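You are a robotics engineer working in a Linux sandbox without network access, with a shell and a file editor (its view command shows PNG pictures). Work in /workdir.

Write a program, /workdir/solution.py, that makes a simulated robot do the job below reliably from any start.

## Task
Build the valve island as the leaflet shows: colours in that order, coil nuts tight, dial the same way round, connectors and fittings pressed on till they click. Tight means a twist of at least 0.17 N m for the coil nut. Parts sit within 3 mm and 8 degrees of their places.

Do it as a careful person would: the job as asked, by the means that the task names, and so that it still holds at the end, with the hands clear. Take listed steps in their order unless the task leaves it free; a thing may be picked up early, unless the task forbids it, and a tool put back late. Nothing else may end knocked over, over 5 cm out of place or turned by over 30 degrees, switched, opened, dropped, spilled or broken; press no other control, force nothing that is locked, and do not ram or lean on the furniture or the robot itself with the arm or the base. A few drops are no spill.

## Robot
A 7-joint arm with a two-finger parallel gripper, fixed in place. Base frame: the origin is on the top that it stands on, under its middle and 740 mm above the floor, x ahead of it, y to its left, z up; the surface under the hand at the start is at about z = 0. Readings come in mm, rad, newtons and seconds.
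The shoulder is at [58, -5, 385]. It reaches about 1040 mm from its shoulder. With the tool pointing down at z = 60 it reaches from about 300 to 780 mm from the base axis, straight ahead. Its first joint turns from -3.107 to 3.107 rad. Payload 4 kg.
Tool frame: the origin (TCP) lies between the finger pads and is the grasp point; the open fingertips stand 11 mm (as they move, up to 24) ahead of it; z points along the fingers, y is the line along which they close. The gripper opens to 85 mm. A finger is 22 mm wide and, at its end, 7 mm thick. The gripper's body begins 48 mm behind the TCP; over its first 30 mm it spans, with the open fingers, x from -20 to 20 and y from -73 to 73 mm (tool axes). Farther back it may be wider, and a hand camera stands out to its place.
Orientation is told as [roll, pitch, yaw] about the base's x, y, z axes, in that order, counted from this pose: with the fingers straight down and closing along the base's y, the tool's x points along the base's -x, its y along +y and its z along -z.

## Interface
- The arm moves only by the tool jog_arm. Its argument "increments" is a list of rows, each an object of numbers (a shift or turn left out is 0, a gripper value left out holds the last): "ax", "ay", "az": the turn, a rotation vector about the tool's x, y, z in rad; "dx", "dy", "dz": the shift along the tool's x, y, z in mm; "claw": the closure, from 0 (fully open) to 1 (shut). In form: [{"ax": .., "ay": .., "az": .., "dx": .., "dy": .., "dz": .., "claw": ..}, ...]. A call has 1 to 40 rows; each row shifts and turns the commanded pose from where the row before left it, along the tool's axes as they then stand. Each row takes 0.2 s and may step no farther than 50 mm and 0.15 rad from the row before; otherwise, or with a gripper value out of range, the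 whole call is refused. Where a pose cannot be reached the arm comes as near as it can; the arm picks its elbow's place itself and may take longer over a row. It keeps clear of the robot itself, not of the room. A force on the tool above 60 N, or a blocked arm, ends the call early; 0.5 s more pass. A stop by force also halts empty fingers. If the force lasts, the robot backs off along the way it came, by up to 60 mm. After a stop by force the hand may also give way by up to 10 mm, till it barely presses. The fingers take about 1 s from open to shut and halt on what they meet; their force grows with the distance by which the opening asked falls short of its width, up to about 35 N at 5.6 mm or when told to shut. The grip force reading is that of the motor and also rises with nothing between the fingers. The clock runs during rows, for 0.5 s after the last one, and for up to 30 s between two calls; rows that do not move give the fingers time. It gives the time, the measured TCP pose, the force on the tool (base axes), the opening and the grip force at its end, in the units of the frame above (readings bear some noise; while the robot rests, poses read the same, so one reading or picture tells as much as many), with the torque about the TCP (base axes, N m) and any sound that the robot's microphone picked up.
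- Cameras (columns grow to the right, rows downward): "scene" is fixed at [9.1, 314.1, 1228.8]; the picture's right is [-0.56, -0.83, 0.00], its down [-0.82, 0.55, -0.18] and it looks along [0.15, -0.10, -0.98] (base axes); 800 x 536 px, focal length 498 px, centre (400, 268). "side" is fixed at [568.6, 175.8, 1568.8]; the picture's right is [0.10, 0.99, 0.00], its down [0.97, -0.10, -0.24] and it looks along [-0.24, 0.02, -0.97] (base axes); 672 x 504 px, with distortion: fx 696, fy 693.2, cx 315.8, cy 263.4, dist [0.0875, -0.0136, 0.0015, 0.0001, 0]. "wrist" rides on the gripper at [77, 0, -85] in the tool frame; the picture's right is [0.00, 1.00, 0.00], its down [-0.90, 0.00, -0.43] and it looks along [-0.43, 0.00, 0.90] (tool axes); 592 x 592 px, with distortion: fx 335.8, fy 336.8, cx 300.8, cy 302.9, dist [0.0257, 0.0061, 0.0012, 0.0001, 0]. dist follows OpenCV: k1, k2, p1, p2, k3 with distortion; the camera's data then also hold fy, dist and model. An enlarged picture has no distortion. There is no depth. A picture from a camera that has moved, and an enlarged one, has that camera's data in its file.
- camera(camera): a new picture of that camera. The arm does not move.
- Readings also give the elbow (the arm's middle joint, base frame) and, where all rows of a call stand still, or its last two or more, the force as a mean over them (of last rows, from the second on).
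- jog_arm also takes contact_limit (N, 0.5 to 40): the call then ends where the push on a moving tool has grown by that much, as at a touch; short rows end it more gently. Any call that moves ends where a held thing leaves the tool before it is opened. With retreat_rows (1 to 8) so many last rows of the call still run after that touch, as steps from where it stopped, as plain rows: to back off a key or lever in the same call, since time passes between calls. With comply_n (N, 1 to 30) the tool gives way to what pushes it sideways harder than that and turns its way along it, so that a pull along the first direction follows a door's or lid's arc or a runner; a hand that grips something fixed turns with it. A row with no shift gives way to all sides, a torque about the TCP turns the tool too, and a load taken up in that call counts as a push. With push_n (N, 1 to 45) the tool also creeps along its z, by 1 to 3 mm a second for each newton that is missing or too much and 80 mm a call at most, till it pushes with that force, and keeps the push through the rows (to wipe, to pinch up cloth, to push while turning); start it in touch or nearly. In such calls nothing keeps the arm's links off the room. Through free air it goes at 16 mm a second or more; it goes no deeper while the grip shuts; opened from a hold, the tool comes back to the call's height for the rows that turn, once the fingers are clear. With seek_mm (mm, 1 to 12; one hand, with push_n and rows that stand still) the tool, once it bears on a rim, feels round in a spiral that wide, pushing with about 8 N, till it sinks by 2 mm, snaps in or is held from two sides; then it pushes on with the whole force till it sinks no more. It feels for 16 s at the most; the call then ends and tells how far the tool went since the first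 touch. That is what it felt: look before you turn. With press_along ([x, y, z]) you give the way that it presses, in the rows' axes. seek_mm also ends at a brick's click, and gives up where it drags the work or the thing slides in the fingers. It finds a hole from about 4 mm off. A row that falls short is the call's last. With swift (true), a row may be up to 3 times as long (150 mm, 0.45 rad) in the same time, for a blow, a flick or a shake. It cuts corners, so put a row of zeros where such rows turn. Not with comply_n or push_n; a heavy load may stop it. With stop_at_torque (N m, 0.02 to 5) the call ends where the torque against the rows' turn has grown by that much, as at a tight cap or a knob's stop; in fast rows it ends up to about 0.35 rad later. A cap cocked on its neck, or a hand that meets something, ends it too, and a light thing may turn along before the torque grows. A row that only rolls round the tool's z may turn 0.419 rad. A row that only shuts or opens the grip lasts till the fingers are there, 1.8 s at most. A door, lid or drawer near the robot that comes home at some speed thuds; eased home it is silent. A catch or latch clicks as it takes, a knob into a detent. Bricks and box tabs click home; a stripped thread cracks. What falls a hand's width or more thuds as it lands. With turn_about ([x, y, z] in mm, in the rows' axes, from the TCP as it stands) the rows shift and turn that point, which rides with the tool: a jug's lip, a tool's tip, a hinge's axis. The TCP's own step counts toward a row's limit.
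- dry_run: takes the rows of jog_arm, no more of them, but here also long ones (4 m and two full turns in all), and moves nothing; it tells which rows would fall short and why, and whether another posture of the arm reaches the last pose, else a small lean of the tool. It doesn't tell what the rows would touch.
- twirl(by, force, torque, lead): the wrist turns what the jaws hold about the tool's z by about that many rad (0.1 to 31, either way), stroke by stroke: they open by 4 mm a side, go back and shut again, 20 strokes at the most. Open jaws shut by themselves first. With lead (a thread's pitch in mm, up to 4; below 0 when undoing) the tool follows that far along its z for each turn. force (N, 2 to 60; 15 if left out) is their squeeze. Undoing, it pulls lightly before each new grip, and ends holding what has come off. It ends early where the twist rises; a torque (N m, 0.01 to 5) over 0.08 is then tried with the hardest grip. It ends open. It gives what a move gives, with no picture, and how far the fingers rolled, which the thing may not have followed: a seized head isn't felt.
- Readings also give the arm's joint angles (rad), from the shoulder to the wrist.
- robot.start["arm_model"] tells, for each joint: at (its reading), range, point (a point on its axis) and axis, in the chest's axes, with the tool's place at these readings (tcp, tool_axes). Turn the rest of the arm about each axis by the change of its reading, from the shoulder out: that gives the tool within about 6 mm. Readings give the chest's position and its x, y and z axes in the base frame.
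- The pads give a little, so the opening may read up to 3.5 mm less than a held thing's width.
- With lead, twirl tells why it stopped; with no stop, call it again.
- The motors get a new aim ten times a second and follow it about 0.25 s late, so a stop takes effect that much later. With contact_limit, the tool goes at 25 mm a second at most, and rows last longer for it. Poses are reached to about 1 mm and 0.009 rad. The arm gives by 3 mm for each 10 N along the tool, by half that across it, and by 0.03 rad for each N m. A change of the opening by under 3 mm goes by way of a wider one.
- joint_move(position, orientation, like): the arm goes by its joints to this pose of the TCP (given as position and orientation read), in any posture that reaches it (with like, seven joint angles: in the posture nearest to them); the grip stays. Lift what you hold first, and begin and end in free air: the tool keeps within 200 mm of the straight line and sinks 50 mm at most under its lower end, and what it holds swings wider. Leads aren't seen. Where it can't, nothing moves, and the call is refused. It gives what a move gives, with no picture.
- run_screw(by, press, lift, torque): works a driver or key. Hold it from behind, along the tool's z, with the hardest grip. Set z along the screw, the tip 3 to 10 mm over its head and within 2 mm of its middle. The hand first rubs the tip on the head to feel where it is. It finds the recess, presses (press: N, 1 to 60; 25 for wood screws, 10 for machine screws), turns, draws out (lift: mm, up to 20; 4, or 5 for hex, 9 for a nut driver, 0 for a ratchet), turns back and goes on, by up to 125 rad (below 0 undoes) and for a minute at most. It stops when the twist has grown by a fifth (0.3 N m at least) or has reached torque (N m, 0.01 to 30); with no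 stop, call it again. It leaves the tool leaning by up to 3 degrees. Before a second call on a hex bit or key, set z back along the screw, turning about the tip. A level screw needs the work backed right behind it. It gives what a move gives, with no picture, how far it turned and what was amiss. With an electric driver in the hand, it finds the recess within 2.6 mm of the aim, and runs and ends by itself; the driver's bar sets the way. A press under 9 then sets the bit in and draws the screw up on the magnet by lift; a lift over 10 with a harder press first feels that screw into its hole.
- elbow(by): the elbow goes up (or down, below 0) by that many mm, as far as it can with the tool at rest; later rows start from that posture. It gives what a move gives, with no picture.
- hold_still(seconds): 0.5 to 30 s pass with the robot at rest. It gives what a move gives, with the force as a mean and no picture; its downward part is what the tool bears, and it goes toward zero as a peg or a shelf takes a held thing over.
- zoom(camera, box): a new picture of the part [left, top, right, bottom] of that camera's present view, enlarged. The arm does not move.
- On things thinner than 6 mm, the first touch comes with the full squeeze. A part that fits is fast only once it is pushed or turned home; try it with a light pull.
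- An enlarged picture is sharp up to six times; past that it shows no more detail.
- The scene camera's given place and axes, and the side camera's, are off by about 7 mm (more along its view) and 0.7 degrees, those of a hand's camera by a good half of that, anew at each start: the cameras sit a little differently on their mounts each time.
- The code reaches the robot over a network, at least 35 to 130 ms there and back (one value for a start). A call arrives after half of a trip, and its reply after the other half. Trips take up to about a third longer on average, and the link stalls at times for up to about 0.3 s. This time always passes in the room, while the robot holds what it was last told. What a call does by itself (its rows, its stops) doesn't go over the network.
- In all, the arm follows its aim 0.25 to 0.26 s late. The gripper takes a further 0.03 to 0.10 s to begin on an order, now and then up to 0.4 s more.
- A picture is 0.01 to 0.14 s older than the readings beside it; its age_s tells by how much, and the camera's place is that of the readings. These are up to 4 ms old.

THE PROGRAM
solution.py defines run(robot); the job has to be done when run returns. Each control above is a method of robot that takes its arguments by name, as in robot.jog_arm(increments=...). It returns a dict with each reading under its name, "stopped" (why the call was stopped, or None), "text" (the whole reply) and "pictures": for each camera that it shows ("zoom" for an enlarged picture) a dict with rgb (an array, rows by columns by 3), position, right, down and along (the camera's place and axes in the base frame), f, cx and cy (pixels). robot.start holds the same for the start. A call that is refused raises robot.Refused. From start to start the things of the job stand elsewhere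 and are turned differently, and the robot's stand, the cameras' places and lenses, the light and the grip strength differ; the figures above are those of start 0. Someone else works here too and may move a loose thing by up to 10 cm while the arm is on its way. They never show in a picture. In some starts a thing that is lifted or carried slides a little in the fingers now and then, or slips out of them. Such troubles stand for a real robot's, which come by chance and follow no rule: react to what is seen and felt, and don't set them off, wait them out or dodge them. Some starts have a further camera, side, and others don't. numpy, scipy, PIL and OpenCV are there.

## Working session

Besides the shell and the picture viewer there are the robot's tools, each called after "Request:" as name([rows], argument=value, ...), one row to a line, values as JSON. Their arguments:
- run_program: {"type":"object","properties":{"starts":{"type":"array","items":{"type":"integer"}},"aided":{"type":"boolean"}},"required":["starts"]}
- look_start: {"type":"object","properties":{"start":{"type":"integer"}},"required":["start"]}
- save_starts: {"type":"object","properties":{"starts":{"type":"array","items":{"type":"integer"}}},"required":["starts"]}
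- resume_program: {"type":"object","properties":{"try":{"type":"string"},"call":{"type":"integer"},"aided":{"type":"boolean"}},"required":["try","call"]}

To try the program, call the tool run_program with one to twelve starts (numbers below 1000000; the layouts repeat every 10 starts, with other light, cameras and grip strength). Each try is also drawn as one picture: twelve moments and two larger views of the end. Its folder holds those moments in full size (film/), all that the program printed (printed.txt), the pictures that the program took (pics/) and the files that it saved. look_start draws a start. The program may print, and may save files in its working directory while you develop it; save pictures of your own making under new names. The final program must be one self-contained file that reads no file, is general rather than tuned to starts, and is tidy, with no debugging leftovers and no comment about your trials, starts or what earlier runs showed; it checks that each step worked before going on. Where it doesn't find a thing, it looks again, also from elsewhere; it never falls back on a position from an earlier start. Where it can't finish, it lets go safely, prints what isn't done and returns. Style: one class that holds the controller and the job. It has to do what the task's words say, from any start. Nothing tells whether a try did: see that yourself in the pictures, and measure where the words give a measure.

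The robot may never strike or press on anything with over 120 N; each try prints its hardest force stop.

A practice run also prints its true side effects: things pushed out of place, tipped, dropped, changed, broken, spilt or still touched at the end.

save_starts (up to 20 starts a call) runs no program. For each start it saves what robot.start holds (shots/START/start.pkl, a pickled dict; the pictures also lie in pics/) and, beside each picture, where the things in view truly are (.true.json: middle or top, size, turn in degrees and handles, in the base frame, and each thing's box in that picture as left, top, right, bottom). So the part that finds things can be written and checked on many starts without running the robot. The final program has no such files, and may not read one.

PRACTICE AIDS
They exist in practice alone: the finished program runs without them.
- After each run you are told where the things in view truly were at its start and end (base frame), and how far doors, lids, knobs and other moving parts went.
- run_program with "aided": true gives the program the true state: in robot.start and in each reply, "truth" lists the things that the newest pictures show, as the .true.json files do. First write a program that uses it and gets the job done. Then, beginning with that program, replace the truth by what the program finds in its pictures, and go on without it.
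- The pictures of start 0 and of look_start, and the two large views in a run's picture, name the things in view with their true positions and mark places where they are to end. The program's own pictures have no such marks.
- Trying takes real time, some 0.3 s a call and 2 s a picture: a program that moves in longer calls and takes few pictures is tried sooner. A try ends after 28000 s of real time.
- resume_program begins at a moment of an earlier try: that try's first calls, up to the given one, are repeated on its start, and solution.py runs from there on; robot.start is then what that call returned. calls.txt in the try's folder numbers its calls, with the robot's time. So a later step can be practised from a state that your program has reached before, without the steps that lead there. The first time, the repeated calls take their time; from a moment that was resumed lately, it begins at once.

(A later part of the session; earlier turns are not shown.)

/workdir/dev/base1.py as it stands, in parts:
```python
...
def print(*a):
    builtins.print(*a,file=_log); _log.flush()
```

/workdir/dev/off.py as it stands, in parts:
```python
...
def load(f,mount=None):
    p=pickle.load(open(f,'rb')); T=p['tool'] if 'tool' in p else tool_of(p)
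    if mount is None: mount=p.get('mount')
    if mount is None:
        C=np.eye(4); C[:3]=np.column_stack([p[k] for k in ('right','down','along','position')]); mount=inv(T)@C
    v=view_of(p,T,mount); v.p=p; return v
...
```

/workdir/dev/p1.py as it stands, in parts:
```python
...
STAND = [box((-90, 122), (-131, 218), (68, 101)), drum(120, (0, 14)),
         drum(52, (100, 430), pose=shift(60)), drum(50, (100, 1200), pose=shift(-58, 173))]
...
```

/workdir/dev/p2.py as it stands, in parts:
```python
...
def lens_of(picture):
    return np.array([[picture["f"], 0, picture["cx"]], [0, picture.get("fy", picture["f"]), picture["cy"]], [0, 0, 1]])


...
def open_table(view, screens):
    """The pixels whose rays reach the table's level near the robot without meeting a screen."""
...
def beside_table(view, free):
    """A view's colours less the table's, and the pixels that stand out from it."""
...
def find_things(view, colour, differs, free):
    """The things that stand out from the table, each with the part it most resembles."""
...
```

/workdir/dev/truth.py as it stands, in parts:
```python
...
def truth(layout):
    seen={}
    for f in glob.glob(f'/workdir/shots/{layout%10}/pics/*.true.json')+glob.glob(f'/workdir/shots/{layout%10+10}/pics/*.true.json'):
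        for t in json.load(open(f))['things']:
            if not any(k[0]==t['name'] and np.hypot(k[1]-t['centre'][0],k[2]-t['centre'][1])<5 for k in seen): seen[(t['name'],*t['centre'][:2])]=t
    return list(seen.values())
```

```bash
cd /workdir; cat dev/p3.py dev/harness.py dev/k0.py dev/e2.py dev/e3.py
```

```text
# ---------------------------------------------------------------- the controller and the job

HOVER = 60.0                            # how far from a part the hand stops for a last look
PICK_PLAY, LEAVE_PLAY = 13.0, 8.0       # how much wider than the part the fingers open


class ValveIslandBuilder:
    def __init__(self, robot):
        self.robot, self.reading = robot, robot.start
        self.lens = robot.start["pictures"]["wrist"]
        self.mount = inv(self.pose) @ frame(*[self.lens[key] for key in ("right", "down", "along", "position")])
        self.arm = arm_of(robot.start)
        self.aim = self.pose            # the pose that the arm was last told to take
        self.island = None
        self.fixtures = list(STAND)     # what never moves, the parts already mounted included
        self.things = []                # what lies loose
        self.load = None                # points of the held part, in the tool frame

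    # ------------------------------------------------------------ moving

    @property
    def pose(self):
        pose = shift(*self.reading["position"])
        pose[:3, :3] = Rotation.from_euler("xyz", self.reading["orientation"]).as_matrix()
        return pose @ DOWN

    @property
    def gap(self):
        return self.reading["finger_gap"]

    def obstacles(self, without=None):
        return self.fixtures + [solid for thing in self.things if thing is not without for solid in thing.solids]

    def follow(self, poses, **options):
        """Runs through tool poses. False if the arm stopped on the way."""
        steps = [inv(a) @ b for a, b in zip([self.aim] + poses, poses)]
        rows = [dict(zip(("dx", "dy", "dz", "ax", "ay", "az"), map(float, [*step[:3, 3], *rotvec(step)]))) for step in steps]
        for first in range(0, len(rows), 40):
            self.reading = self.robot.jog_arm(increments=rows[first:first + 40], **options)
            if self.reading["stopped"]:
                self.aim = self.pose
                return False
        self.aim = poses[-1]
        return True

    def glide(self, goal, step=20, **options):
        return self.follow(straight(self.aim, goal, step), **options)

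    def rest(self, seconds=0.5):
        self.reading = self.robot.hold_still(seconds=seconds)

    def open_to(self, gap):
        self.reading = self.robot.jog_arm(increments=[{"claw": float(np.clip(1 - gap / FULLY_OPEN, 0, 1))}])

    def room_at(self, pose, solids):
        points = hand_points(round(self.gap), False)
        points = carry(pose, points if self.load is None else np.vstack([points, self.load]))
        return min(clearance(points, solids), points[:, 2].min())

    def raised(self, joints, height):
        """A posture like the given one with the tool lifted to a height, as a list of one or none."""
        pose = tool_at(self.arm, joints)[0]
        outward = np.array([np.cos(joints[0]), np.sin(joints[0])])
        for out in (0, 12, 30, -30, 60, 100) if pose[2, 3] < height - 15 else ():
            lifted = posture_for(self.arm, shift(*outward * out, height - pose[2, 3]) @ pose, joints)
            if lifted is not None:
                return [lifted]
        return []

    def way_to(self, goal):
        """The postures of the lowest free way to a tool pose, or None."""
        solids, first, last = self.obstacles(), np.array(self.reading["joint angles"]), posture_for(self.arm, goal)
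        if last is None:
            return None
        ends = [(pose, self.room_at(pose, solids) - 3) for pose in (self.pose, goal)]

        def free(start, end):
            for joints in np.linspace(start, end, int(np.abs(end - start).max() / 0.06) + 3)[1:]:
                pose = tool_at(self.arm, joints)[0]
                if self.room_at(pose, solids) < min(24, *[room + 0.15 * apart(pose, at)[0] for at, room in ends]):
                    return False
            return True

        for height in (0, 90, 130, 170, 210, 260, 320, 380):
            stops = [first, *self.raised(first, height), *self.raised(last, height), last]
            if all(map(free, stops, stops[1:])):
                return [joints for start, end in zip(stops, stops[1:])
                        for joints in np.linspace(start, end, int(np.abs(end - start)[:4].max() / 1.1) + 2)[1:]]
        return None

    def travel(self, goal):
        """Goes to a tool pose through free air, with the elbow up."""
        way = self.way_to(goal)
        if way is None:
            raise RuntimeError("there is no free way for the arm")
        for joints in way:
            pose = goal if joints is way[-1] else tool_at(self.arm, joints)[0]
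            angles = Rotation.from_matrix((pose @ DOWN)[:3, :3]).as_euler("xyz")
            self.reading = self.robot.joint_move(position=pose[:3, 3].tolist(), orientation=angles.tolist(), like=joints.tolist())
            self.aim = pose
            if self.reading["stopped"] or np.greater(apart(self.pose, pose), (6, 0.05)).any():
                self.aim = self.pose
                raise RuntimeError("the arm was stopped on its way")

    # ------------------------------------------------------------ seeing

    def picture(self):
        return view_of(self.robot.camera(camera="wrist")["pictures"]["wrist"], self.pose, self.mount)

    def close_up(self, point, radius):
        """An enlarged view of what lies within a radius of a point."""
        local = carry(inv(self.pose @ self.mount), point)
        middle = cv2.projectPoints(local, np.zeros(3), np.zeros(3), lens_of(self.lens),
                                   np.array(self.lens.get("dist", np.zeros(5)), float))[0].ravel()
        size = np.array(self.lens["rgb"].shape[1::-1])
        half = np.clip(radius * self.lens["f"] * norm(local) / local[2] ** 2, size.min() / 12, size.min() / 2)
        middle = np.clip(middle, half, size - half)
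        reply = self.robot.zoom(camera="wrist", box=[int(edge) for edge in np.r_[middle - half, middle + half]])
        return view_of(reply["pictures"]["zoom"], self.pose, self.mount)

    def hand_solids(self):
        return [moved(solid, self.pose) for solid in fingers(self.gap) + HAND_BODY[:1]]

    def look_at(self, target, span, side=(0, 0, 1), twist=0.0):
        """Brings the camera to a distance from a target, as nearly on the given side of it as the room allows."""
        solids, options = self.obstacles(), []
        side = np.divide(side, norm(side))
        facing = shift(*target) @ turn(z=np.arctan2(side[1], side[0])) @ turn(y=np.arccos(side[2]))
        slants = [(0, 0)] + [(slant, bearing) for slant in (0.15, 0.3, 0.5) for bearing in np.arange(8) * pi / 4]
        for (slant, bearing), roll, aside, farther in product(slants, np.arange(16) * pi / 8, (0, 0.3), (1, 1.4)):
            eye = facing @ turn(slant * np.cos(bearing), slant * np.sin(bearing)) @ shift(z=span * farther)
            pose = eye @ turn(z=roll) @ DOWN @ turn(x=-aside) @ inv(self.mount)
            joints = upright_posture(pose) if pose[2, 2] < -0.6 else None
            if joints is not None and joints[1] > 0.15 and joints[3] < 2.5 and abs(joints[6]) < 2.7:
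                options.append((slant + 0.15 * aside + 0.6 * (farther - 1) + 0.05 * abs(joints[6] - twist), pose, eye[:3, 3]))
        for _, pose, eye in sorted(options, key=lambda option: option[0])[:150]:
            if (self.room_at(pose, solids) > 20 and not hidden(self.fixtures[:len(STAND)], np.array([target]), eye).any()
                    and self.way_to(pose) is not None):
                self.travel(pose)
                return self.rest()
        raise RuntimeError("there is no place to look from")

    def scan(self):
        """Takes a picture and brings the list of loose things up to date."""
        view = self.picture()
        free = open_table(view, self.fixtures + self.hand_solids())
        colour, differs = beside_table(view, free)
        bare = cv2.erode((free & ~differs).astype(np.uint8), np.ones((7, 7), np.uint8), borderValue=0)
        self.things = [thing for thing in self.things if not sample(bare, project(view, thing.spot[None, None]))[0, 0]]
        for thing in self.things:
            thing.blur *= 1.03
        for new in find_things(view, colour, differs, free):
            rivals = [old for old in self.things if norm(old.spot - new.spot) < 22 or distance(new.solids[0], old.spot) < 0]
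            if all(new.blur < old.blur for old in rivals):
                self.things = [old for old in self.things if not any(old is rival for rival in rivals)] + [new]
        return view

    # ------------------------------------------------------------ planning a hold

    def room_along(self, start, end, gap, solids, load=()):
        """The room round the hand on a straight way, or None if the arm cannot go it."""
        poses = [start] + straight(start, end, 12)
        if any(upright_posture(pose) is None for pose in poses):
            return None
        points, room = np.vstack([hand_points(round(gap)), *load]), 8
        for pose in poses:
            room = clearance(carry(pose, points), solids, room)
            if room < 1.5:
                return None
        postures = [posture_for(self.arm, pose) for pose in (start, end, poses[len(poses) // 2])]
        return None if any(joints is None for joints in postures) else room

    def best_way_round(self, part, pose, hold, solids, rise=None):
        """Cost and tool pose of the best way to take or leave a part at a pose with a hold, or None."""
        options = []
        for way in part.alike:
            tool = pose @ turn(z=way) @ hold
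            joints = upright_posture(tool)
            if joints is not None and carry(tool, hand_points(round(part.width), False))[:, 2].min() > 1.5:
                strain = 0.02 * abs(joints[6]) + 0.3 * max(abs(joints[6]) - 2.5, 0) + 4 * max(joints[3] - 2.5, 0)
                options.append((strain + 0.5 * max(0.7 - joints[3], 0), tool))
        best = None
        for strain, tool in sorted(options, key=lambda option: option[0]):
            if best is not None and strain > best[0]:
                break
            above = tool @ shift(z=-HOVER) if rise is None else shift(z=rise) @ tool
            room = self.room_along(tool, above, part.width + (PICK_PLAY if rise is None else LEAVE_PLAY), solids)
            if room is not None and (best is None or strain + 0.04 * (8 - room) < best[0]):
                best = strain + 0.04 * (8 - room), tool
        return best

    def plan_hold(self, part, thing, seat, rise, most_lean):
        """The best hold that serves to pick a thing up and to put it in its seat: the tool's poses there, or None."""
        leans = [lean for lean in np.arange(-8, 9) * 0.04 if abs(lean) <= most_lean]
        holds = [(abs(lean) + 0.1 * rank + 0.03 * abs(wrap(way - pi)), hold_of(part, tip, way, lean))
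                 for (rank, tip), way, lean in product(enumerate(part.tips), part.grips, leans)]
        best = None
        for cost, hold in sorted(holds, key=lambda option: option[0]):
            if best is not None and cost > best[0]:
                break
            put = self.best_way_round(part, seat, hold, self.obstacles(thing), rise)
            take = put and self.best_way_round(part, thing.pose, hold, self.obstacles(thing))
            if take and (best is None or cost + put[0] + take[0] < best[0]):
                best = cost + put[0] + take[0], take[1], put[1]
        return best and best[1:]


# ======== development harness
import builtins, pickle, time, traceback
np.set_printoptions(precision=2, suppress=True, linewidth=220)
_log = open('log.txt', 'w')
def log(*a):
    builtins.print(*a, file=_log); _log.flush()
_view_of = view_of
_last = {}
def view_of(picture, tool, mount):
    view = _view_of(picture, tool, mount); view.raw = dict(picture, tool=tool, mount=mount); return view
def keep(view, name, **more):
    pickle.dump(dict(view.raw, **more), open(name + '.pkl', 'wb'))
def show(b, tag=''):
    l = b.reading
    log(tag, 't', l['time'], l['position'], l['orientation'], 'F', l['force'], 'T', l['ft_torque'], 'gap', l['finger_gap'], l['grasp_force'], 'q', l['joint angles'], l['stopped'] or '')
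class Spy:
    def __init__(s, robot): s._r = robot; s.n = 0; s.verbose = False
    def __getattr__(s, k):
        f = getattr(s._r, k)
        if k in ('start', 'Refused') or not callable(f): return f
        def call(**a):
            s.n += 1
            try: l = f(**a)
            except s._r.Refused as e:
                log('   REFUSED', s.n, k, {x: y for x, y in a.items() if x != 'increments'}, e); raise
            if 'position' in l:
                extra = [x for x in l['text'].split('\n') if x.split(':')[0] not in ('time', 'position', 'orientation', 'force', 'ft_torque', 'finger_gap', 'grasp_force', 'joint angles', 'elbow', 'chest position', 'chest axes', 'mean force', "joints allow a turn about the tool's z of") and not x.startswith('stopped') and x.strip()]
                opts = {x: (np.round(y, 2).tolist() if not isinstance(y, bool) else y) for x, y in a.items() if x not in ('increments', 'position', 'orientation', 'like')}
                dq = '' if 'like' not in a else f"dq {np.abs(np.array(a['like']) - l['joint angles']).max():.2f}"
                if s.verbose or l['stopped']:
                    log(f'   {s.n} {k} {len(a.get("increments", []))}', opts or '', 't', l['time'], l['position'], l['orientation'], 'F', l['force'], 'T', l['ft_torque'], 'gap', l['finger_gap'], l['grasp_force'], 'q', np.round(l['joint angles'], 2).tolist(), dq, (l['stopped'] or '')[:70], ' | '.join(extra))
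            return l
        return call
def start(robot, job, verbose=True):
    spy = Spy(robot); spy.verbose = verbose
    b = ValveIslandBuilder(spy); t = time.time()
    try: job(b)
    except Exception: log(traceback.format_exc())
    log('real seconds', round(time.time() - t), 'cpu', round(time.process_time()))
def overlay(view, part, pose, name, screens=(), text=''):
    im = np.ascontiguousarray((255 * (np.clip(np.exp(view.tone) - 6, 0, 255) / 255) ** 0.6).astype(np.uint8)[..., ::-1])
    for u in project(view, carry(pose, shown_edges(part, pose, view, screens)[0])):
        cv2.circle(im, (int(round(u[0])), int(round(u[1]))), 1, (0, 255, 0), -1)
    cv2.putText(im, text, (5, 580), 0, 0.8, (0, 255, 255), 2)
    cv2.imwrite(name + '.jpg', im)
def six(T): return np.r_[T[:3, 3], np.degrees(rotvec(T))]

def known0(b):
    b.mount = np.array([[0.005139, -0.899395, -0.43718, 74.858151], [0.999987, 0.003934, 0.003564, -0.912138], [-0.00149, -0.437191, 0.899403, -82.614742], [0.0, 0.0, 0.0, 1.0]])
    b.island = np.array([[1.0, -0.000419, 0.0, 302.019203], [0.000419, 1.0, 0.0, 310.165363], [0.0, 0.0, 1.0, 0.288425], [0.0, 0.0, 0.0, 1.0]])
    b.fixtures += [box((445, 700), (-85, 345), (0, 150)), box((520, 700), (-85, 345), (0, 270))] + [moved(s, b.island) for s in MANIFOLD]
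def fetch(b, name, spot, seat, rise, most_lean, tag):
    part = PARTS[name[0]]
    b.look_at(np.array([*spot, 14.]), 230); b.scan()
    thing = min((t for t in b.things if t.name == name), key=lambda t: norm(t.spot[:2] - spot))
    v = b.close_up(thing.spot, part.radius + 12); t = time.time()
    thing.pose, share = locate(part, thing.spot, v, b.hand_solids()); log(tag, 'located', six(thing.pose), share, time.time() - t); keep(v, tag + 'a', pose=thing.pose)
    t = time.time(); take, put = b.plan_hold(part, thing, seat, rise, most_lean); hold = inv(thing.pose) @ take
    log('plan', six(take @ DOWN), six(put @ DOWN), time.time() - t)
    b.open_to(part.width + PICK_PLAY); b.travel(take @ shift(z=-HOVER)); b.rest()
    mid = carry(thing.pose, part.middle); v = b.close_up(mid, part.radius + 6)
    pose, share = fit_edges(part, thing.pose, [v], shift(*mid), (5, 5, 0, 0, 0, 0.2 * (len(part.alike) == 1)), b.hand_solids())
    log('hover', six(inv(thing.pose) @ pose), share); keep(v, tag + 'b', pose=pose); overlay(v, part, pose, tag + 'b', b.hand_solids())
    take = pose @ hold
    b.glide(take @ shift(z=-35)); b.glide(take, 5, contact_limit=6)
    b.open_to(0)
    held = inv(b.pose) @ pose
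    b.things = [t for t in b.things if t is not thing]
    b.glide(take @ shift(z=-HOVER), 12)
    b.load = carry(held, part.points)
    b.travel(shift(z=rise) @ put); b.rest()
    v = b.close_up(carry(b.pose @ held, part.middle), part.radius + 6)
    pivot = b.pose @ shift(*carry(held, part.middle))
    for spread in ((1, 0.5, 0.05, .01, .02, .01), (5, 1, 5, .02, .2, .02)):
        pose, share = fit_edges(part, b.pose @ held, [v], pivot, spread, b.hand_solids())
        log('in hand', six(inv(b.pose @ held) @ pose), share)
    keep(v, tag + 'c', pose=pose, held=held, gap=b.gap); overlay(v, part, pose, tag + 'c', b.hand_solids())
    pose, share = fit_edges(part, b.pose @ held, [v], pivot, (1, 0.5, 0.05, .01, .02, .01), b.hand_solids())
    held = inv(b.pose) @ pose
    goal = seat @ turn(z=yaw_of(inv(seat) @ pose) * (len(part.alike) > 1)) @ inv(held)
    log('goal', six(goal @ DOWN))
    return part, goal
def leave(b, part, seat, tag):
    b.open_to(part.width + LEAVE_PLAY); b.load = None
    b.glide(shift(z=50) @ b.aim, 15); b.rest()
    mid = carry(seat, part.middle); v = b.close_up(mid, part.radius + 10); scr = b.hand_solids() + b.fixtures
    pose, share = fit_edges(part, seat, [v], seat, (0.1, 0.1, 5, 0, 0, 0.1 * (len(part.alike) == 1)), scr)
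    log(tag, 'seated', six(inv(seat) @ pose), share); keep(v, tag + 'd', pose=pose); overlay(v, part, pose, tag + 'd', scr)
    b.fixtures += [moved(s, seat) for s in part.solids]
ARM = {'at': [-0.46688, 0.67422, -1.02695, 1.60867, 0.60772, 1.21039, 2.45603], 'range': [[-3.05433, 3.05433], [-2.19911, 2.19911], [-3.05433, 3.05433], [0.03491, 2.53073], [-3.05433, 3.05433], [-2.04204, 2.04204], [-3.05433, 3.05433]], 'point': [[60.0, 0.0, -128.3], [57.6, -4.8, 0.0], [172.0, -69.6, 164.4], [287.0, -123.8, 332.1], [435.6, 4.5, 262.1], [512.3, 67.4, 224.8], [512.2, 67.5, 57.3]], 'axis': [[0.0, 0.0, 1.0], [0.4501, 0.893, 0.0], [-0.5575, 0.281, -0.7812], [-0.3641, 0.763, 0.5342], [-0.7245, -0.5924, 0.3524], [-0.6331, 0.7741, -0.0002], [-0.0003, 0.0, 1.0]], 'slides': [False, False, False, False, False, False, False], 'tcp': [512.2, 67.5, -84.7], 'tool_axes': [[-1.0, -0.0001, -0.0003], [-0.0001, 1.0, 0.0], [0.0003, 0.0, -1.0]]}
def run(robot): start(robot, job)
def job(b):
    known0(b)
    b.glide(shift(z=60) @ b.aim, 40)
    seat = b.island @ shift(0, 0, DECK)
    part, goal = fetch(b, ('body', 'blue'), (174, 583), seat, 72, 0.3, 'body')
    b.glide(shift(z=67) @ goal, 5)
    for z in (58, 34, 24, -3):
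        if not b.glide(shift(z=z) @ goal, 3, contact_limit=12): break
    leave(b, part, seat, 'body')
    seat = b.island @ shift(0, 0, DECK + 24)
    part, goal = fetch(b, ('coil', None), (218, 440), seat, 48, 0.3, 'coil')
    b.glide(shift(z=43) @ goal, 5)
    for z in (34, 10, -3):
        if not b.glide(shift(z=z) @ goal, 3, contact_limit=12): break
    leave(b, part, seat, 'coil')
    seat = b.island @ shift(0, 0, DECK + 54)
    part, goal = fetch(b, ('nut', None), (379, -239), seat, 22, 0.01, 'nut')
    b.glide(shift(z=12) @ goal, 5)
    b.glide(shift(z=-2) @ goal, 1, contact_limit=5)
    b.rest()
    keep(b.close_up(carry(seat, part.middle), 30), 'nute')
    for k in range(2):
        b.reading = b.robot.twirl(by=20, force=15, torque=0.25, lead=1.25); b.aim = b.pose
    leave(b, part, seat, 'nut')
def run(robot): start(robot, job)
_init = ValveIslandBuilder.__init__
def resumed_init(self, robot):
    if 'wrist' not in robot.start.get('pictures', {}):
        robot.start['pictures'] = robot.camera(camera='wrist')['pictures']
    if 'arm_model' not in robot.start: robot.start['arm_model'] = ARM
    _init(self, robot)
ValveIslandBuilder.__init__ = resumed_init
def press(b, goal, first):
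    b.glide(shift(z=first) @ goal, 5)
    b.glide(shift(z=-1) @ goal, 2, contact_limit=4)
    log('height', b.pose[2, 3] - goal[2, 3])
    for k in range(12):
        b.glide(shift(z=-1.5) @ b.aim, 2); log('height', b.pose[2, 3] - goal[2, 3])
        if b.reading['force'][2] > 28 or 'click' in b.reading['text']: break
    b.glide(shift(z=-1) @ b.aim, 2)
    b.glide(shift(z=2.5) @ goal, 1, contact_limit=8)
    b.glide(goal, 1)
def job(b):
    known0(b)
    for k, z in (('body', 0), ('coil', 24)): b.fixtures += [moved(s, b.island @ shift(0, 0, DECK + z)) for s in PARTS[k].solids]
    seat = b.island @ shift(0, 0, DECK + 54)
    b.reading = b.robot.twirl(by=20, force=15, torque=0.25, lead=1.25); b.aim = b.pose; log(b.reading['text'])
    leave(b, PARTS['nut'], seat, 'nut')
    seat = b.island @ shift(-33, 0, DECK + 38)
    part, goal = fetch(b, ('connector', None), (407, -49), seat, 36, 0.3, 'conn'); press(b, goal, 12); leave(b, part, seat, 'conn')
    seat = b.island @ shift(*NIPPLES[1])
    part, goal = fetch(b, ('silencer', None), (504, -304), seat, 30, 0.3, 'sil'); press(b, goal, 13); leave(b, part, seat, 'sil')
    seat = b.island @ shift(*NIPPLES[2])
    part, goal = fetch(b, ('cap', None), (358, -134), seat, 30, 0.3, 'cap'); press(b, goal, 13); leave(b, part, seat, 'cap')
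```

View /tmp/m.png

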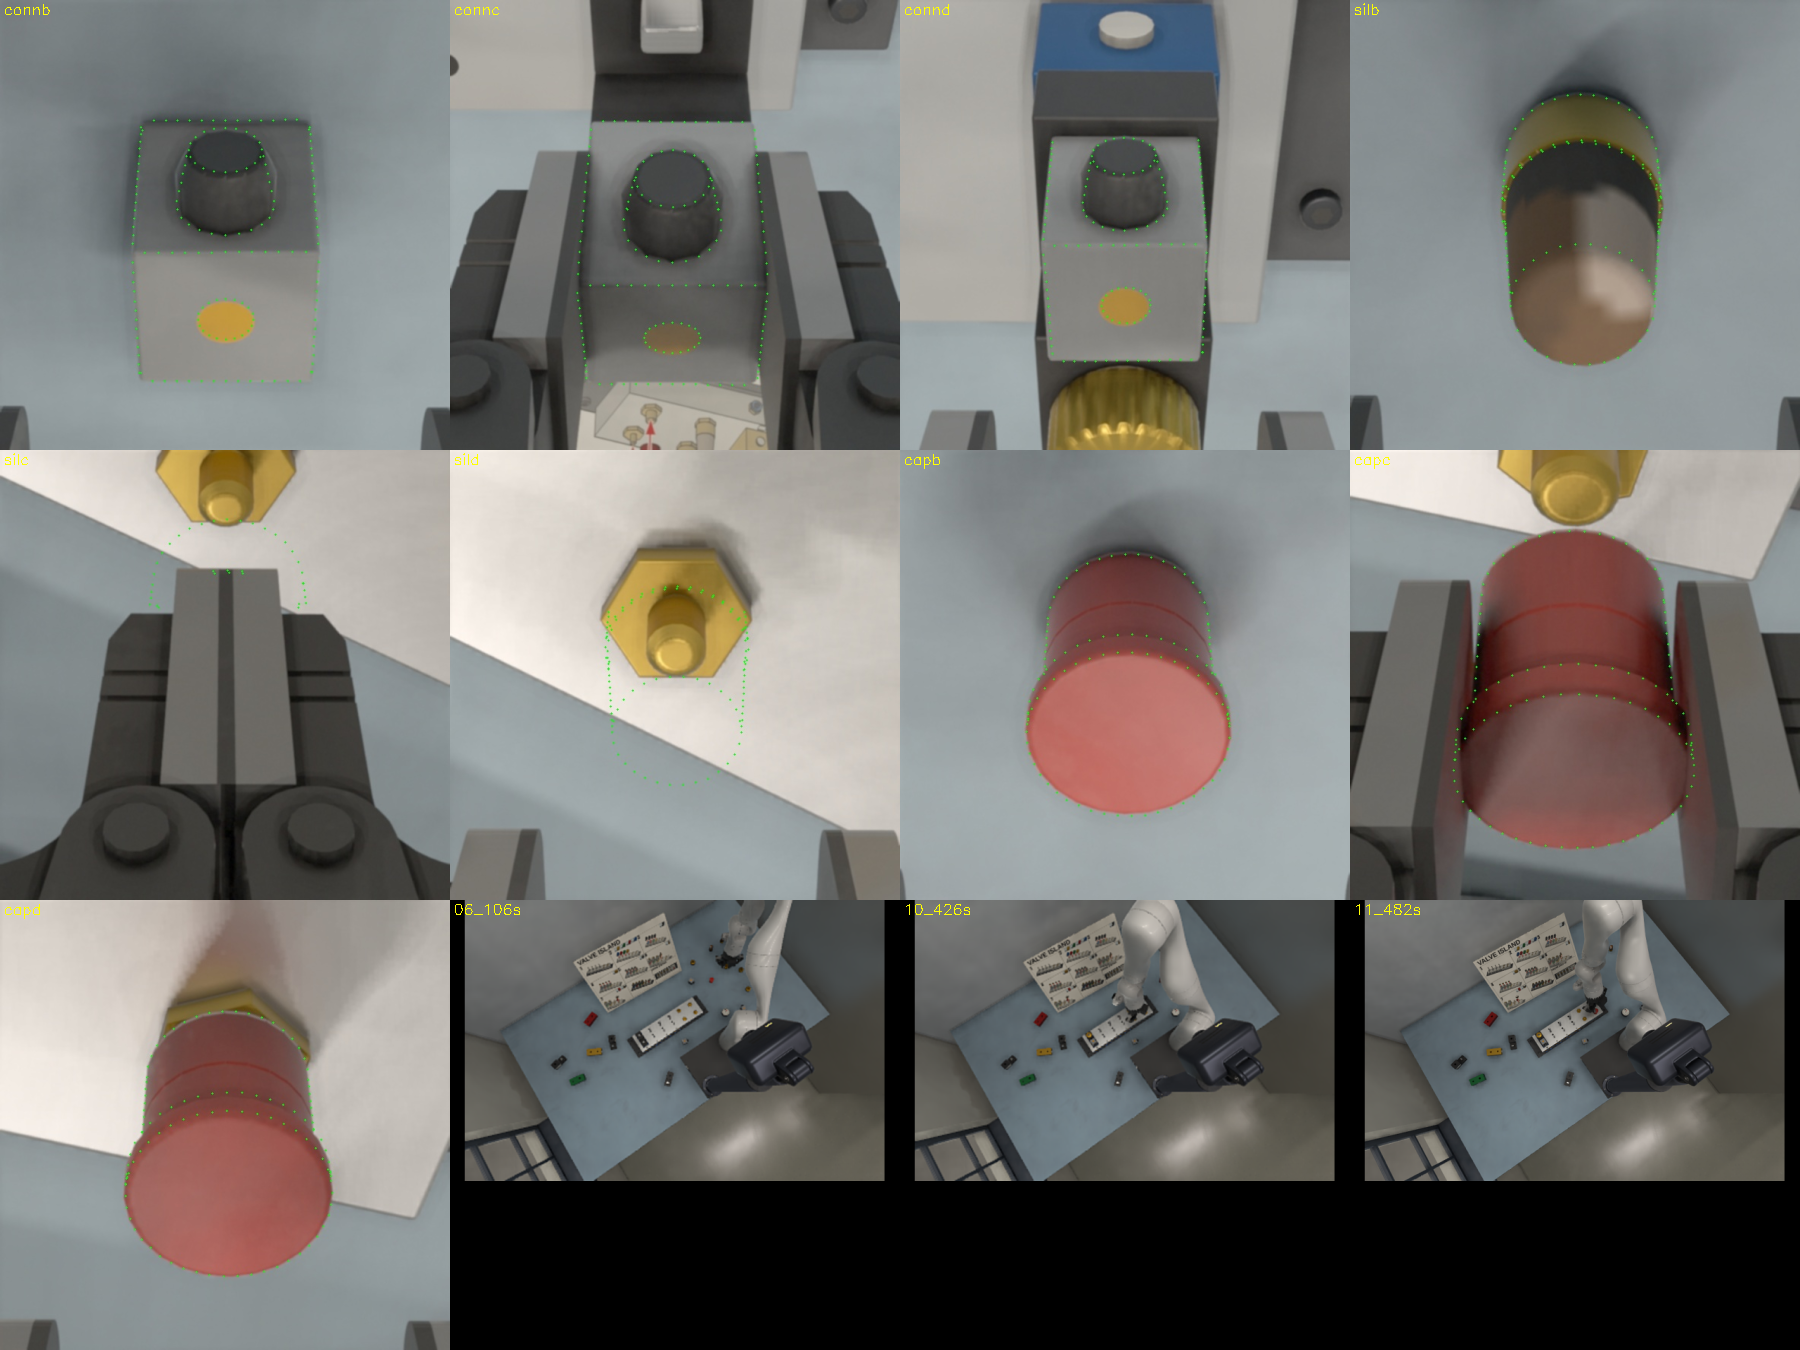

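```bash
cd /workdir; grep -n -A14 "sil located" runs/015_start0/log.txt | cut -c1-330; ls runs/015_start0; ls runs/015_start0/film; tail -30 runs/015_start0/printed.txt | cut -c1-300
```

```text
83:sil located [ 504.21 -303.98    0.      0.      0.      0.  ] 0.7496996549824245 0.016159772872924805
84-plan [ 505.88 -304.94   31.05    6.     -1.61  149.9 ] [ 265.78   93.11   72.94   -6.     -1.61 -149.87] 0.5542552471160889
85-   56 jog_arm 1  t 388.0 [481.7, -281.7, 137.0] [-0.009, 0.452, 2.353] F [0.4, 0.4, -0.8] T [-0.04, -0.02, 0.0] gap 32.3 0.0 q [-0.4, 0.69, 0.18, 2.11, 0.02, -0.09, -0.3]   
86-   57 joint_move 0  t 391.5 [510.3, -307.3, 91.2] [0.0, -0.078, 2.616] F [0.6, 0.7, 0.6] T [0.05, 0.03, 0.03] gap 32.3 0.0 q [-0.6, 0.97, 0.0, 1.39, 0.0, 0.86, 0.07] dq 0.00  
87-   58 hold_still 0 {'seconds': 0.5} t 392.6 [509.9, -307.4, 91.1] [0.0, -0.078, 2.616] F [-0.6, -0.4, -0.1] T [-0.01, -0.01, 0.0] gap 32.3 0.0 q [-0.6, 0.97, 0.0, 1.39, 0.0, 0.86, 0.07]   
88-hover [-0.37 -0.28  0.    0.    0.    0.  ] 0.8502433300707748
89-   60 jog_arm 2  t 393.6 [507.5, -307.1, 65.6] [0.0, -0.078, 2.616] F [0.3, 0.3, -0.2] T [0.0, 0.0, -0.02] gap 32.3 0.1 q [-0.6, 1.01, 0.0, 1.4, 0.0, 0.81, 0.07]   
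90-   61 jog_arm 8 {'contact_limit': 6} t 395.8 [504.5, -304.9, 31.0] [0.0, -0.08, 2.616] F [-0.7, 0.6, -1.0] T [0.02, 0.03, -0.01] gap 32.3 0.1 q [-0.6, 1.07, 0.01, 1.4, 0.0, 0.74, 0.08]   
91-   62 jog_arm 1  t 396.9 [504.5, -304.8, 30.9] [0.0, -0.08, 2.616] F [0.2, -0.6, 0.5] T [0.0, 0.02, 0.01] gap 0.0 24.7 q [-0.6, 1.07, 0.01, 1.4, 0.0, 0.74, 0.08]   
92-   63 jog_arm 6  t 398.7 [508.6, -306.5, 91.3] [0.0, -0.078, 2.616] F [0.1, 0.2, -0.1] T [0.04, 0.01, 0.0] gap 0.0 25.5 q [-0.6, 0.97, 0.01, 1.39, 0.0, 0.86, 0.08]   
93-   64 joint_move 0  t 401.0 [508.3, -306.6, 320.5] [0.0, -0.077, 2.616] F [0.6, 0.1, 0.4] T [0.02, 0.01, 0.01] gap 0.0 25.0 q [-0.59, 0.68, 0.02, 1.16, -0.0, 1.38, 0.08] dq 0.01  
94-   65 joint_move 0  t 404.3 [320.0, 119.1, 320.0] [0.002, -0.08, -2.62] F [0.0, -0.8, 0.4] T [0.0, 0.02, -0.02] gap 0.0 25.1 q [0.43, 0.12, -0.0, 2.04, 0.01, 1.06, 0.08] dq 0.01  
95-   66 joint_move 0  t 407.9 [265.8, 92.9, 103.0] [0.0, -0.082, -2.62] F [-0.1, 1.0, -0.6] T [-0.02, -0.04, -0.01] gap 0.0 25.0 q [0.43, 0.63, 0.01, 2.5, 0.03, 0.09, 0.06] dq 0.03  
96-   67 hold_still 0 {'seconds': 0.5} t 408.9 [265.9, 92.9, 103.0] [0.0, -0.082, -2.62] F [-0.9, -0.5, -0.9] T [0.03, 0.0, 0.01] gap 0.0 25.2 q [0.43, 0.63, 0.01, 2.5, 0.03, 0.1, 0.06]   
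97-in hand [ 0.15 -0.09 -0.01 -0.02 -0.03  0.  ] 0.13380960568312572
calls.txt
capa.pkl
capb.jpg
capb.pkl
capc.jpg
capc.pkl
capd.jpg
capd.pkl
conna.pkl
connb.jpg
connb.pkl
connc.jpg
connc.pkl
connd.jpg
connd.pkl
film
film.png
log.txt
nutd.jpg
nutd.pkl
pics
printed.txt
sila.pkl
silb.jpg
silb.pkl
silc.jpg
silc.pkl
sild.jpg
sild.pkl
solution.py
00_0s.png
01_20s.png
02_38s.png
03_57s.png
04_76s.png
05_93s.png
06_106s.png
07_183s.png
08_322s.png
09_382s.png
10_426s.png
11_482s.png
```

```bash
cd /workdir; python3 -c "
import cv2,numpy as np
ims=[cv2.imread('runs/015_start0/film/'+n) for n in ('08_322s.png','09_382s.png','10_426s.png','11_482s.png')]
print(ims[0].shape)
h,w=ims[0].shape[:2]
c=[cv2.resize(i[int(0.05*h):int(0.45*h),int(0.45*w):int(0.8*w)],None,fx=3,fy=3,interpolation=cv2.INTER_CUBIC) for i in ims]
cv2.imwrite('/tmp/m.png',np.vstack([np.hstack(c[:2]),np.hstack(c[2:])]))
"; cat runs/015_start0/calls.txt | tail -5 | cut -c1-200
```

```text
(400, 640, 3)
204 478.2 s jog_arm
205 479.2 s jog_arm
206 480.5 s jog_arm
207 481.6 s hold_still
208 481.6 s zoom
```

View /tmp/m.png

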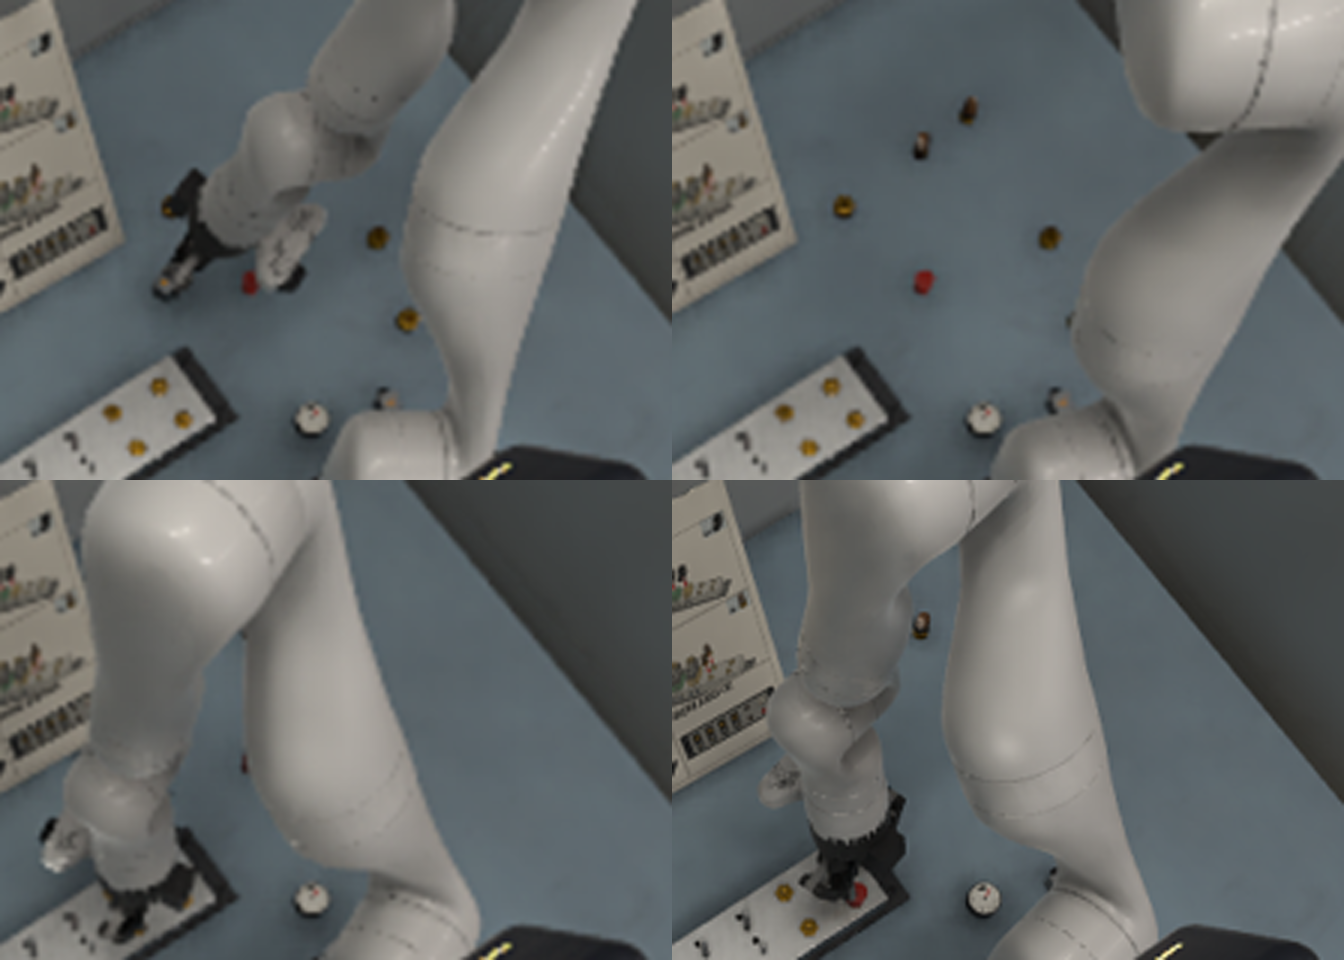

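```bash
cd /workdir; cat dev/truth.py; python3 -c "
import sys; sys.path.insert(0,'dev')
from truth import truth
for t in truth(0): print(t)
" | cut -c1-200; cat dev/off.py; ls runs/015_start0/pics | head -30; python3 -c "
import cv2
from glob import glob
" 
```

```text
import json,glob,numpy as np
def truth(layout):
    seen={}
    for f in glob.glob(f'/workdir/shots/{layout%10}/pics/*.true.json')+glob.glob(f'/workdir/shots/{layout%10+10}/pics/*.true.json'):
        for t in json.load(open(f))['things']:
            if not any(k[0]==t['name'] and np.hypot(k[1]-t['centre'][0],k[2]-t['centre'][1])<5 for k in seen): seen[(t['name'],*t['centre'][:2])]=t
    return list(seen.values())
{'name': 'valve body', 'centre': [174.0, 583.0, 12.0], 'size': [30.0, 68.0, 24.0], 'yaw': 109.0, 'tilt': 0, 'foot_top_z': [0.0, 24.0]}
{'name': 'solenoid coil', 'centre': [76.0, 306.0, 15.0], 'size': [28.0, 64.0, 30.0], 'yaw': -141.0, 'tilt': 0, 'foot_top_z': [0.0, 30.0]}
{'name': 'valve body', 'centre': [519.0, 460.0, 12.0], 'size': [30.0, 68.0, 24.0], 'yaw': -158.0, 'tilt': 0, 'foot_top_z': [0.0, 24.0]}
{'name': 'solenoid coil', 'centre': [365.0, 431.0, 15.0], 'size': [28.0, 64.0, 30.0], 'yaw': -114.0, 'tilt': 0, 'foot_top_z': [0.0, 30.0]}
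{'name': 'valve body', 'centre': [306.0, 654.0, 12.0], 'size': [30.0, 68.0, 24.0], 'yaw': 171.0, 'tilt': 0, 'foot_top_z': [0.0, 24.0]}
{'name': 'solenoid coil', 'centre': [218.0, 440.0, 15.0], 'size': [28.0, 64.0, 30.0], 'yaw': -40.0, 'tilt': 0, 'foot_top_z': [0.0, 30.0]}
{'name': 'valve body', 'centre': [373.0, 524.0, 12.0], 'size': [30.0, 68.0, 24.0], 'yaw': -28.0, 'tilt': 0, 'foot_top_z': [0.0, 24.0]}
{'name': 'solenoid coil', 'centre': [424.0, 684.0, 15.0], 'size': [28.0, 64.0, 30.0], 'yaw': 15.0, 'tilt': 0, 'foot_top_z': [0.0, 30.0]}
{'name': 'coil nut', 'centre': [379.0, -239.0, 7.0], 'size': [24.0, 24.0, 14.0], 'yaw': 104.0, 'tilt': 0, 'foot_top_z': [0.0, 14.0]}
{'name': 'coil connector', 'centre': [178.0, 146.0, 13.0], 'size': [22.0, 30.0, 26.0], 'yaw': -12.0, 'tilt': 0, 'foot_top_z': [0.0, 26.0]}
{'name': 'coil nut', 'centre': [489.0, -114.0, 7.0], 'size': [24.0, 24.0, 14.0], 'yaw': -155.0, 'tilt': 0, 'foot_top_z': [0.0, 14.0], 'box': [115, 179, 144, 205]}
{'name': 'coil connector', 'centre': [68.0, -192.0, 13.0], 'size': [22.0, 30.0, 26.0], 'yaw': 30.0, 'tilt': 0, 'foot_top_z': [0.0, 26.0]}
{'name': 'coil nut', 'centre': [222.0, -257.0, 7.0], 'size': [24.0, 24.0, 14.0], 'yaw': 163.0, 'tilt': 0, 'foot_top_z': [0.0, 14.0]}
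{'name': 'coil connector', 'centre': [407.0, -49.0, 13.0], 'size': [22.0, 30.0, 26.0], 'yaw': -68.0, 'tilt': 0, 'foot_top_z': [0.0, 26.0], 'box': [158, 79, 198, 123]}
{'name': 'coil nut', 'centre': [322.0, -290.0, 7.0], 'size': [24.0, 24.0, 14.0], 'yaw': 68.0, 'tilt': 0, 'foot_top_z': [0.0, 14.0]}
{'name': 'coil connector', 'centre': [157.0, -175.0, 13.0], 'size': [22.0, 30.0, 26.0], 'yaw': 78.0, 'tilt': 0, 'foot_top_z': [0.0, 26.0]}
import sys,pickle,glob,time
sys.path.insert(0,'/workdir/dev')
exec(open('/workdir/dev/p1.py').read()+open('/workdir/dev/p2.py').read())
from truth import truth
np.set_printoptions(precision=2, suppress=True, linewidth=220)
def tool_of(p):
    T=shift(*p['tcp']); T[:3,:3]=Rotation.from_euler('xyz',p['ori']).as_matrix(); return T@DOWN
def load(f,mount=None):
    p=pickle.load(open(f,'rb')); T=p['tool'] if 'tool' in p else tool_of(p)
    if mount is None: mount=p.get('mount')
    if mount is None:
        C=np.eye(4); C[:3]=np.column_stack([p[k] for k in ('right','down','along','position')]); mount=inv(T)@C
    v=view_of(p,T,mount); v.p=p; return v
def bgr(v,g=0.7): return np.ascontiguousarray((255*(np.clip(np.exp(v.tone)-6,0,255)/255)**g).astype(np.uint8)[...,::-1])
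def grid(ims,cols,size,out='/tmp/m.png'):
    ims=[cv2.resize(i,(size,int(size*i.shape[0]/i.shape[1])),interpolation=cv2.INTER_AREA) for i in ims]
    while len(ims)%cols: ims.append(np.zeros_like(ims[0]))
    cv2.imwrite(out,np.vstack([np.hstack(ims[i:i+cols]) for i in range(0,len(ims),cols)]))
104_wrist.json
104_wrist.png
110_zoom.json
110_zoom.png
114_wrist.json
114_wrist.png
115_zoom.json
115_zoom.png
121_zoom.json
121_zoom.png
133_zoom.json
133_zoom.png
155_zoom.json
155_zoom.png
162_wrist.json
162_wrist.png
163_zoom.json
163_zoom.png
167_zoom.json
167_zoom.png
177_zoom.json
177_zoom.png
194_zoom.json
194_zoom.png
199_wrist.json
199_wrist.png
200_zoom.json
200_zoom.png
206_zoom.json
206_zoom.png
```

```bash
cd /workdir; cat > /tmp/a.py <<'E'
import sys; sys.path.insert(0,'dev')
from off import *
ims=[]
for n in ('sila','capa'):
    import pickle
    d=pickle.load(open(f'runs/015_start0/{n}.pkl','rb')); ims.append(cv2.resize(d['rgb'][...,::-1],(592,592)))
import glob
for f in sorted(glob.glob('runs/015_start0/pics/*wrist*.png')): print(f); ims.append(cv2.imread(f))
ims=[cv2.resize(i,(592,592)) for i in ims]
while len(ims)%3: ims.append(0*ims[0])
cv2.imwrite('/tmp/m.png',np.vstack([np.hstack(ims[i:i+3]) for i in range(0,len(ims),3)]))
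E
python3 /tmp/a.py
```

```text
runs/015_start0/pics/104_wrist.png
runs/015_start0/pics/114_wrist.png
runs/015_start0/pics/162_wrist.png
runs/015_start0/pics/199_wrist.png
```

View /tmp/m.png

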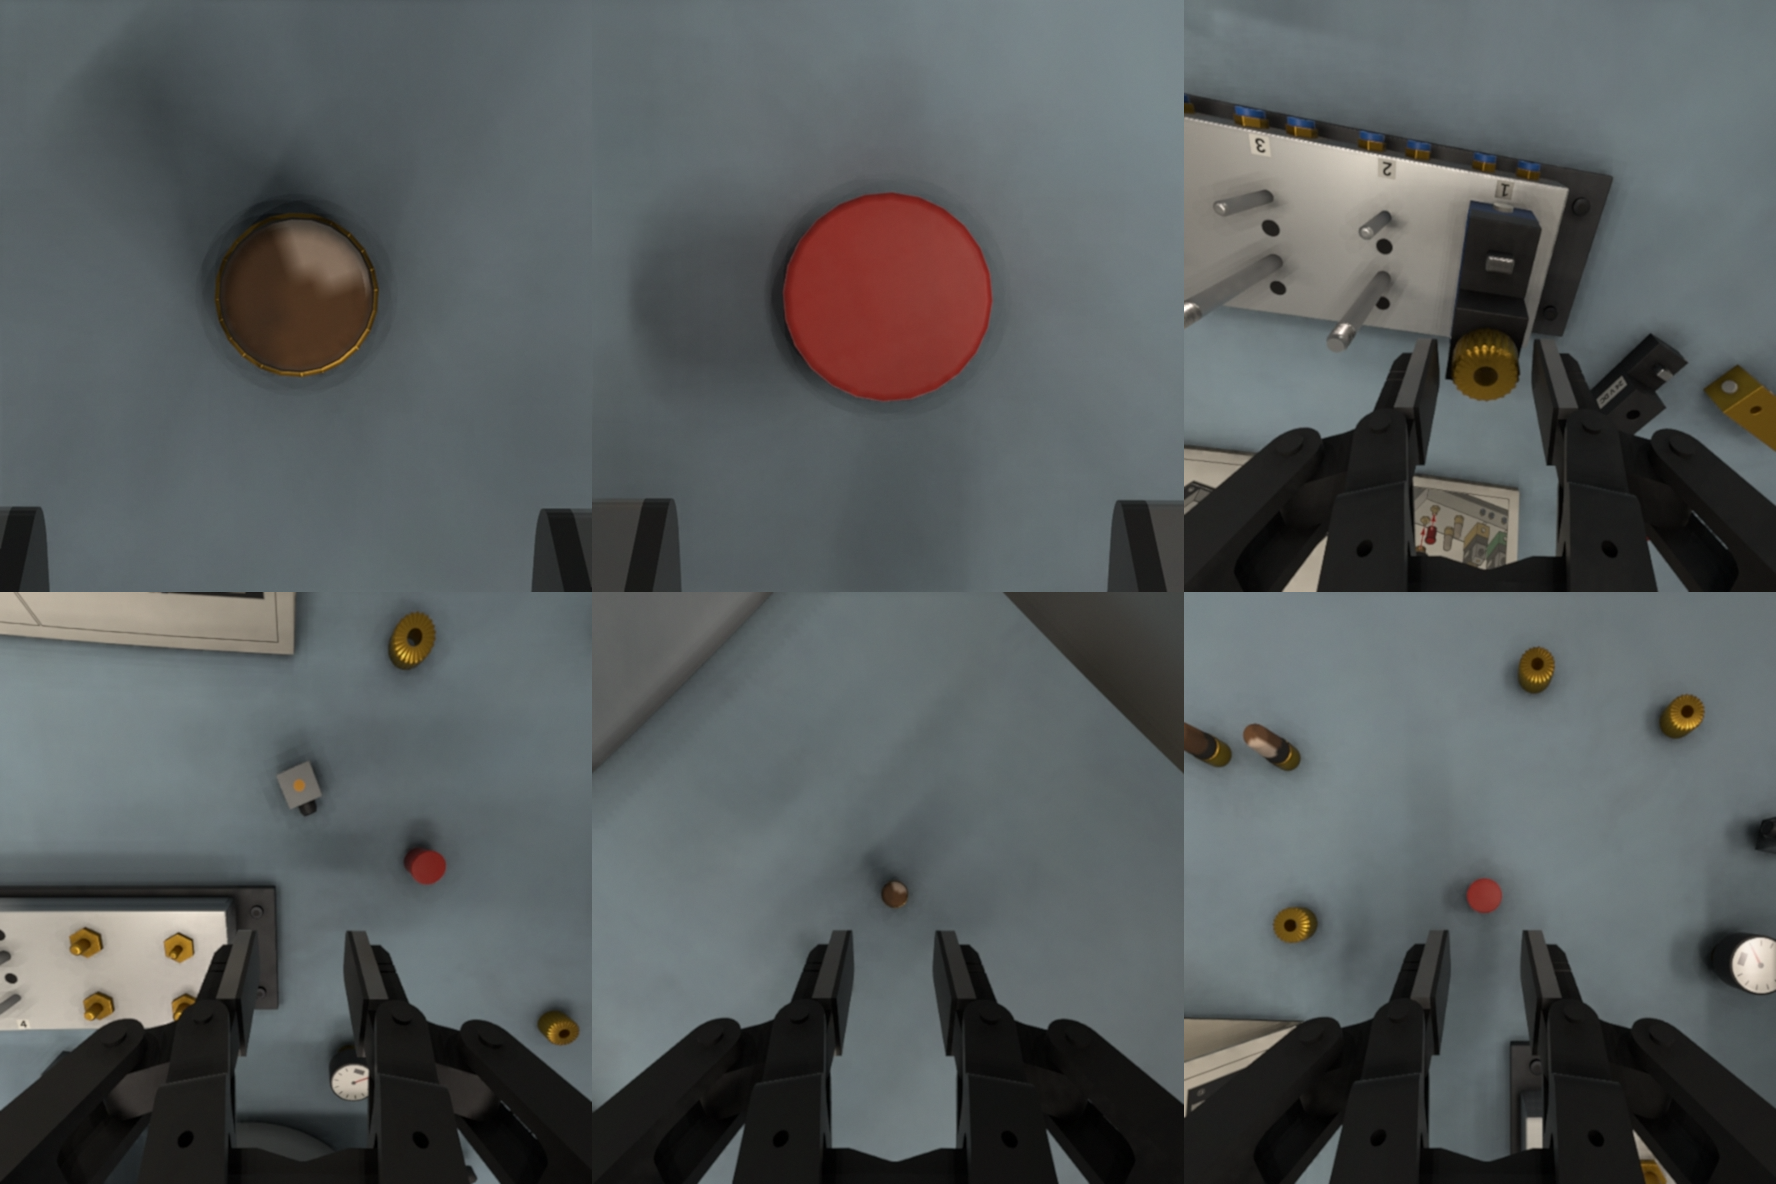

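```bash
cd /workdir; cat > /tmp/a.py <<'E'
import sys,json; sys.path.insert(0,'dev')
from off import *
def vw(f):
    p=json.load(open(f+'.json')); p['rgb']=cv2.imread(f+'.png')[...,::-1]
    C=np.eye(4); C[:3]=np.column_stack([p[k] for k in ('right','down','along','position')])
    return p,C
p,C=vw('runs/015_start0/pics/199_wrist')
print(p.keys())
def back(p,C,u,z):
    x=cv2.undistortPoints(np.array([[u]],float),lens_of(p),np.array(p['dist'],float)).ravel(); r=C[:3,:3]@np.r_[x,1]; return C[:3,3]+r*(z-C[2,3])/r[2]
for u in ((1290-1184,760-592),(1220-1184,755-592),(1484-1184,895-592)): print(back(p,C,u,5))
for f in sorted(glob.glob('runs/009_start20/s?.pkl'))[:9]:
    v=load(f); free=open_table(v,STAND); c,d=beside_table(v,free)
    print(f,[(t.spot[:2].round().tolist()) for t in find_things(v,c,d,free) if t.name[0]=='silencer'])
E
python3 /tmp/a.py
```

```text
dict_keys(['position', 'right', 'down', 'along', 'f', 'cx', 'cy', 'fy', 'dist', 'model', 'age_s', 'rgb'])
[ 497.67 -232.28    5.  ]
[ 545.94 -235.21    5.  ]
[ 359.67 -135.74    5.  ]
runs/009_start20/s0.pkl []
runs/009_start20/s1.pkl []
runs/009_start20/s2.pkl []
runs/009_start20/s3.pkl []
runs/009_start20/s4.pkl []
runs/009_start20/s5.pkl [[500.0, -303.0], [495.0, -231.0]]
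runs/009_start20/s6.pkl [[504.0, -302.0], [500.0, -228.0], [198.0, -103.0]]
runs/009_start20/s7.pkl [[505.0, -303.0], [501.0, -230.0], [334.0, -18.0], [336.0, 39.0]]
runs/009_start20/s8.pkl []
```

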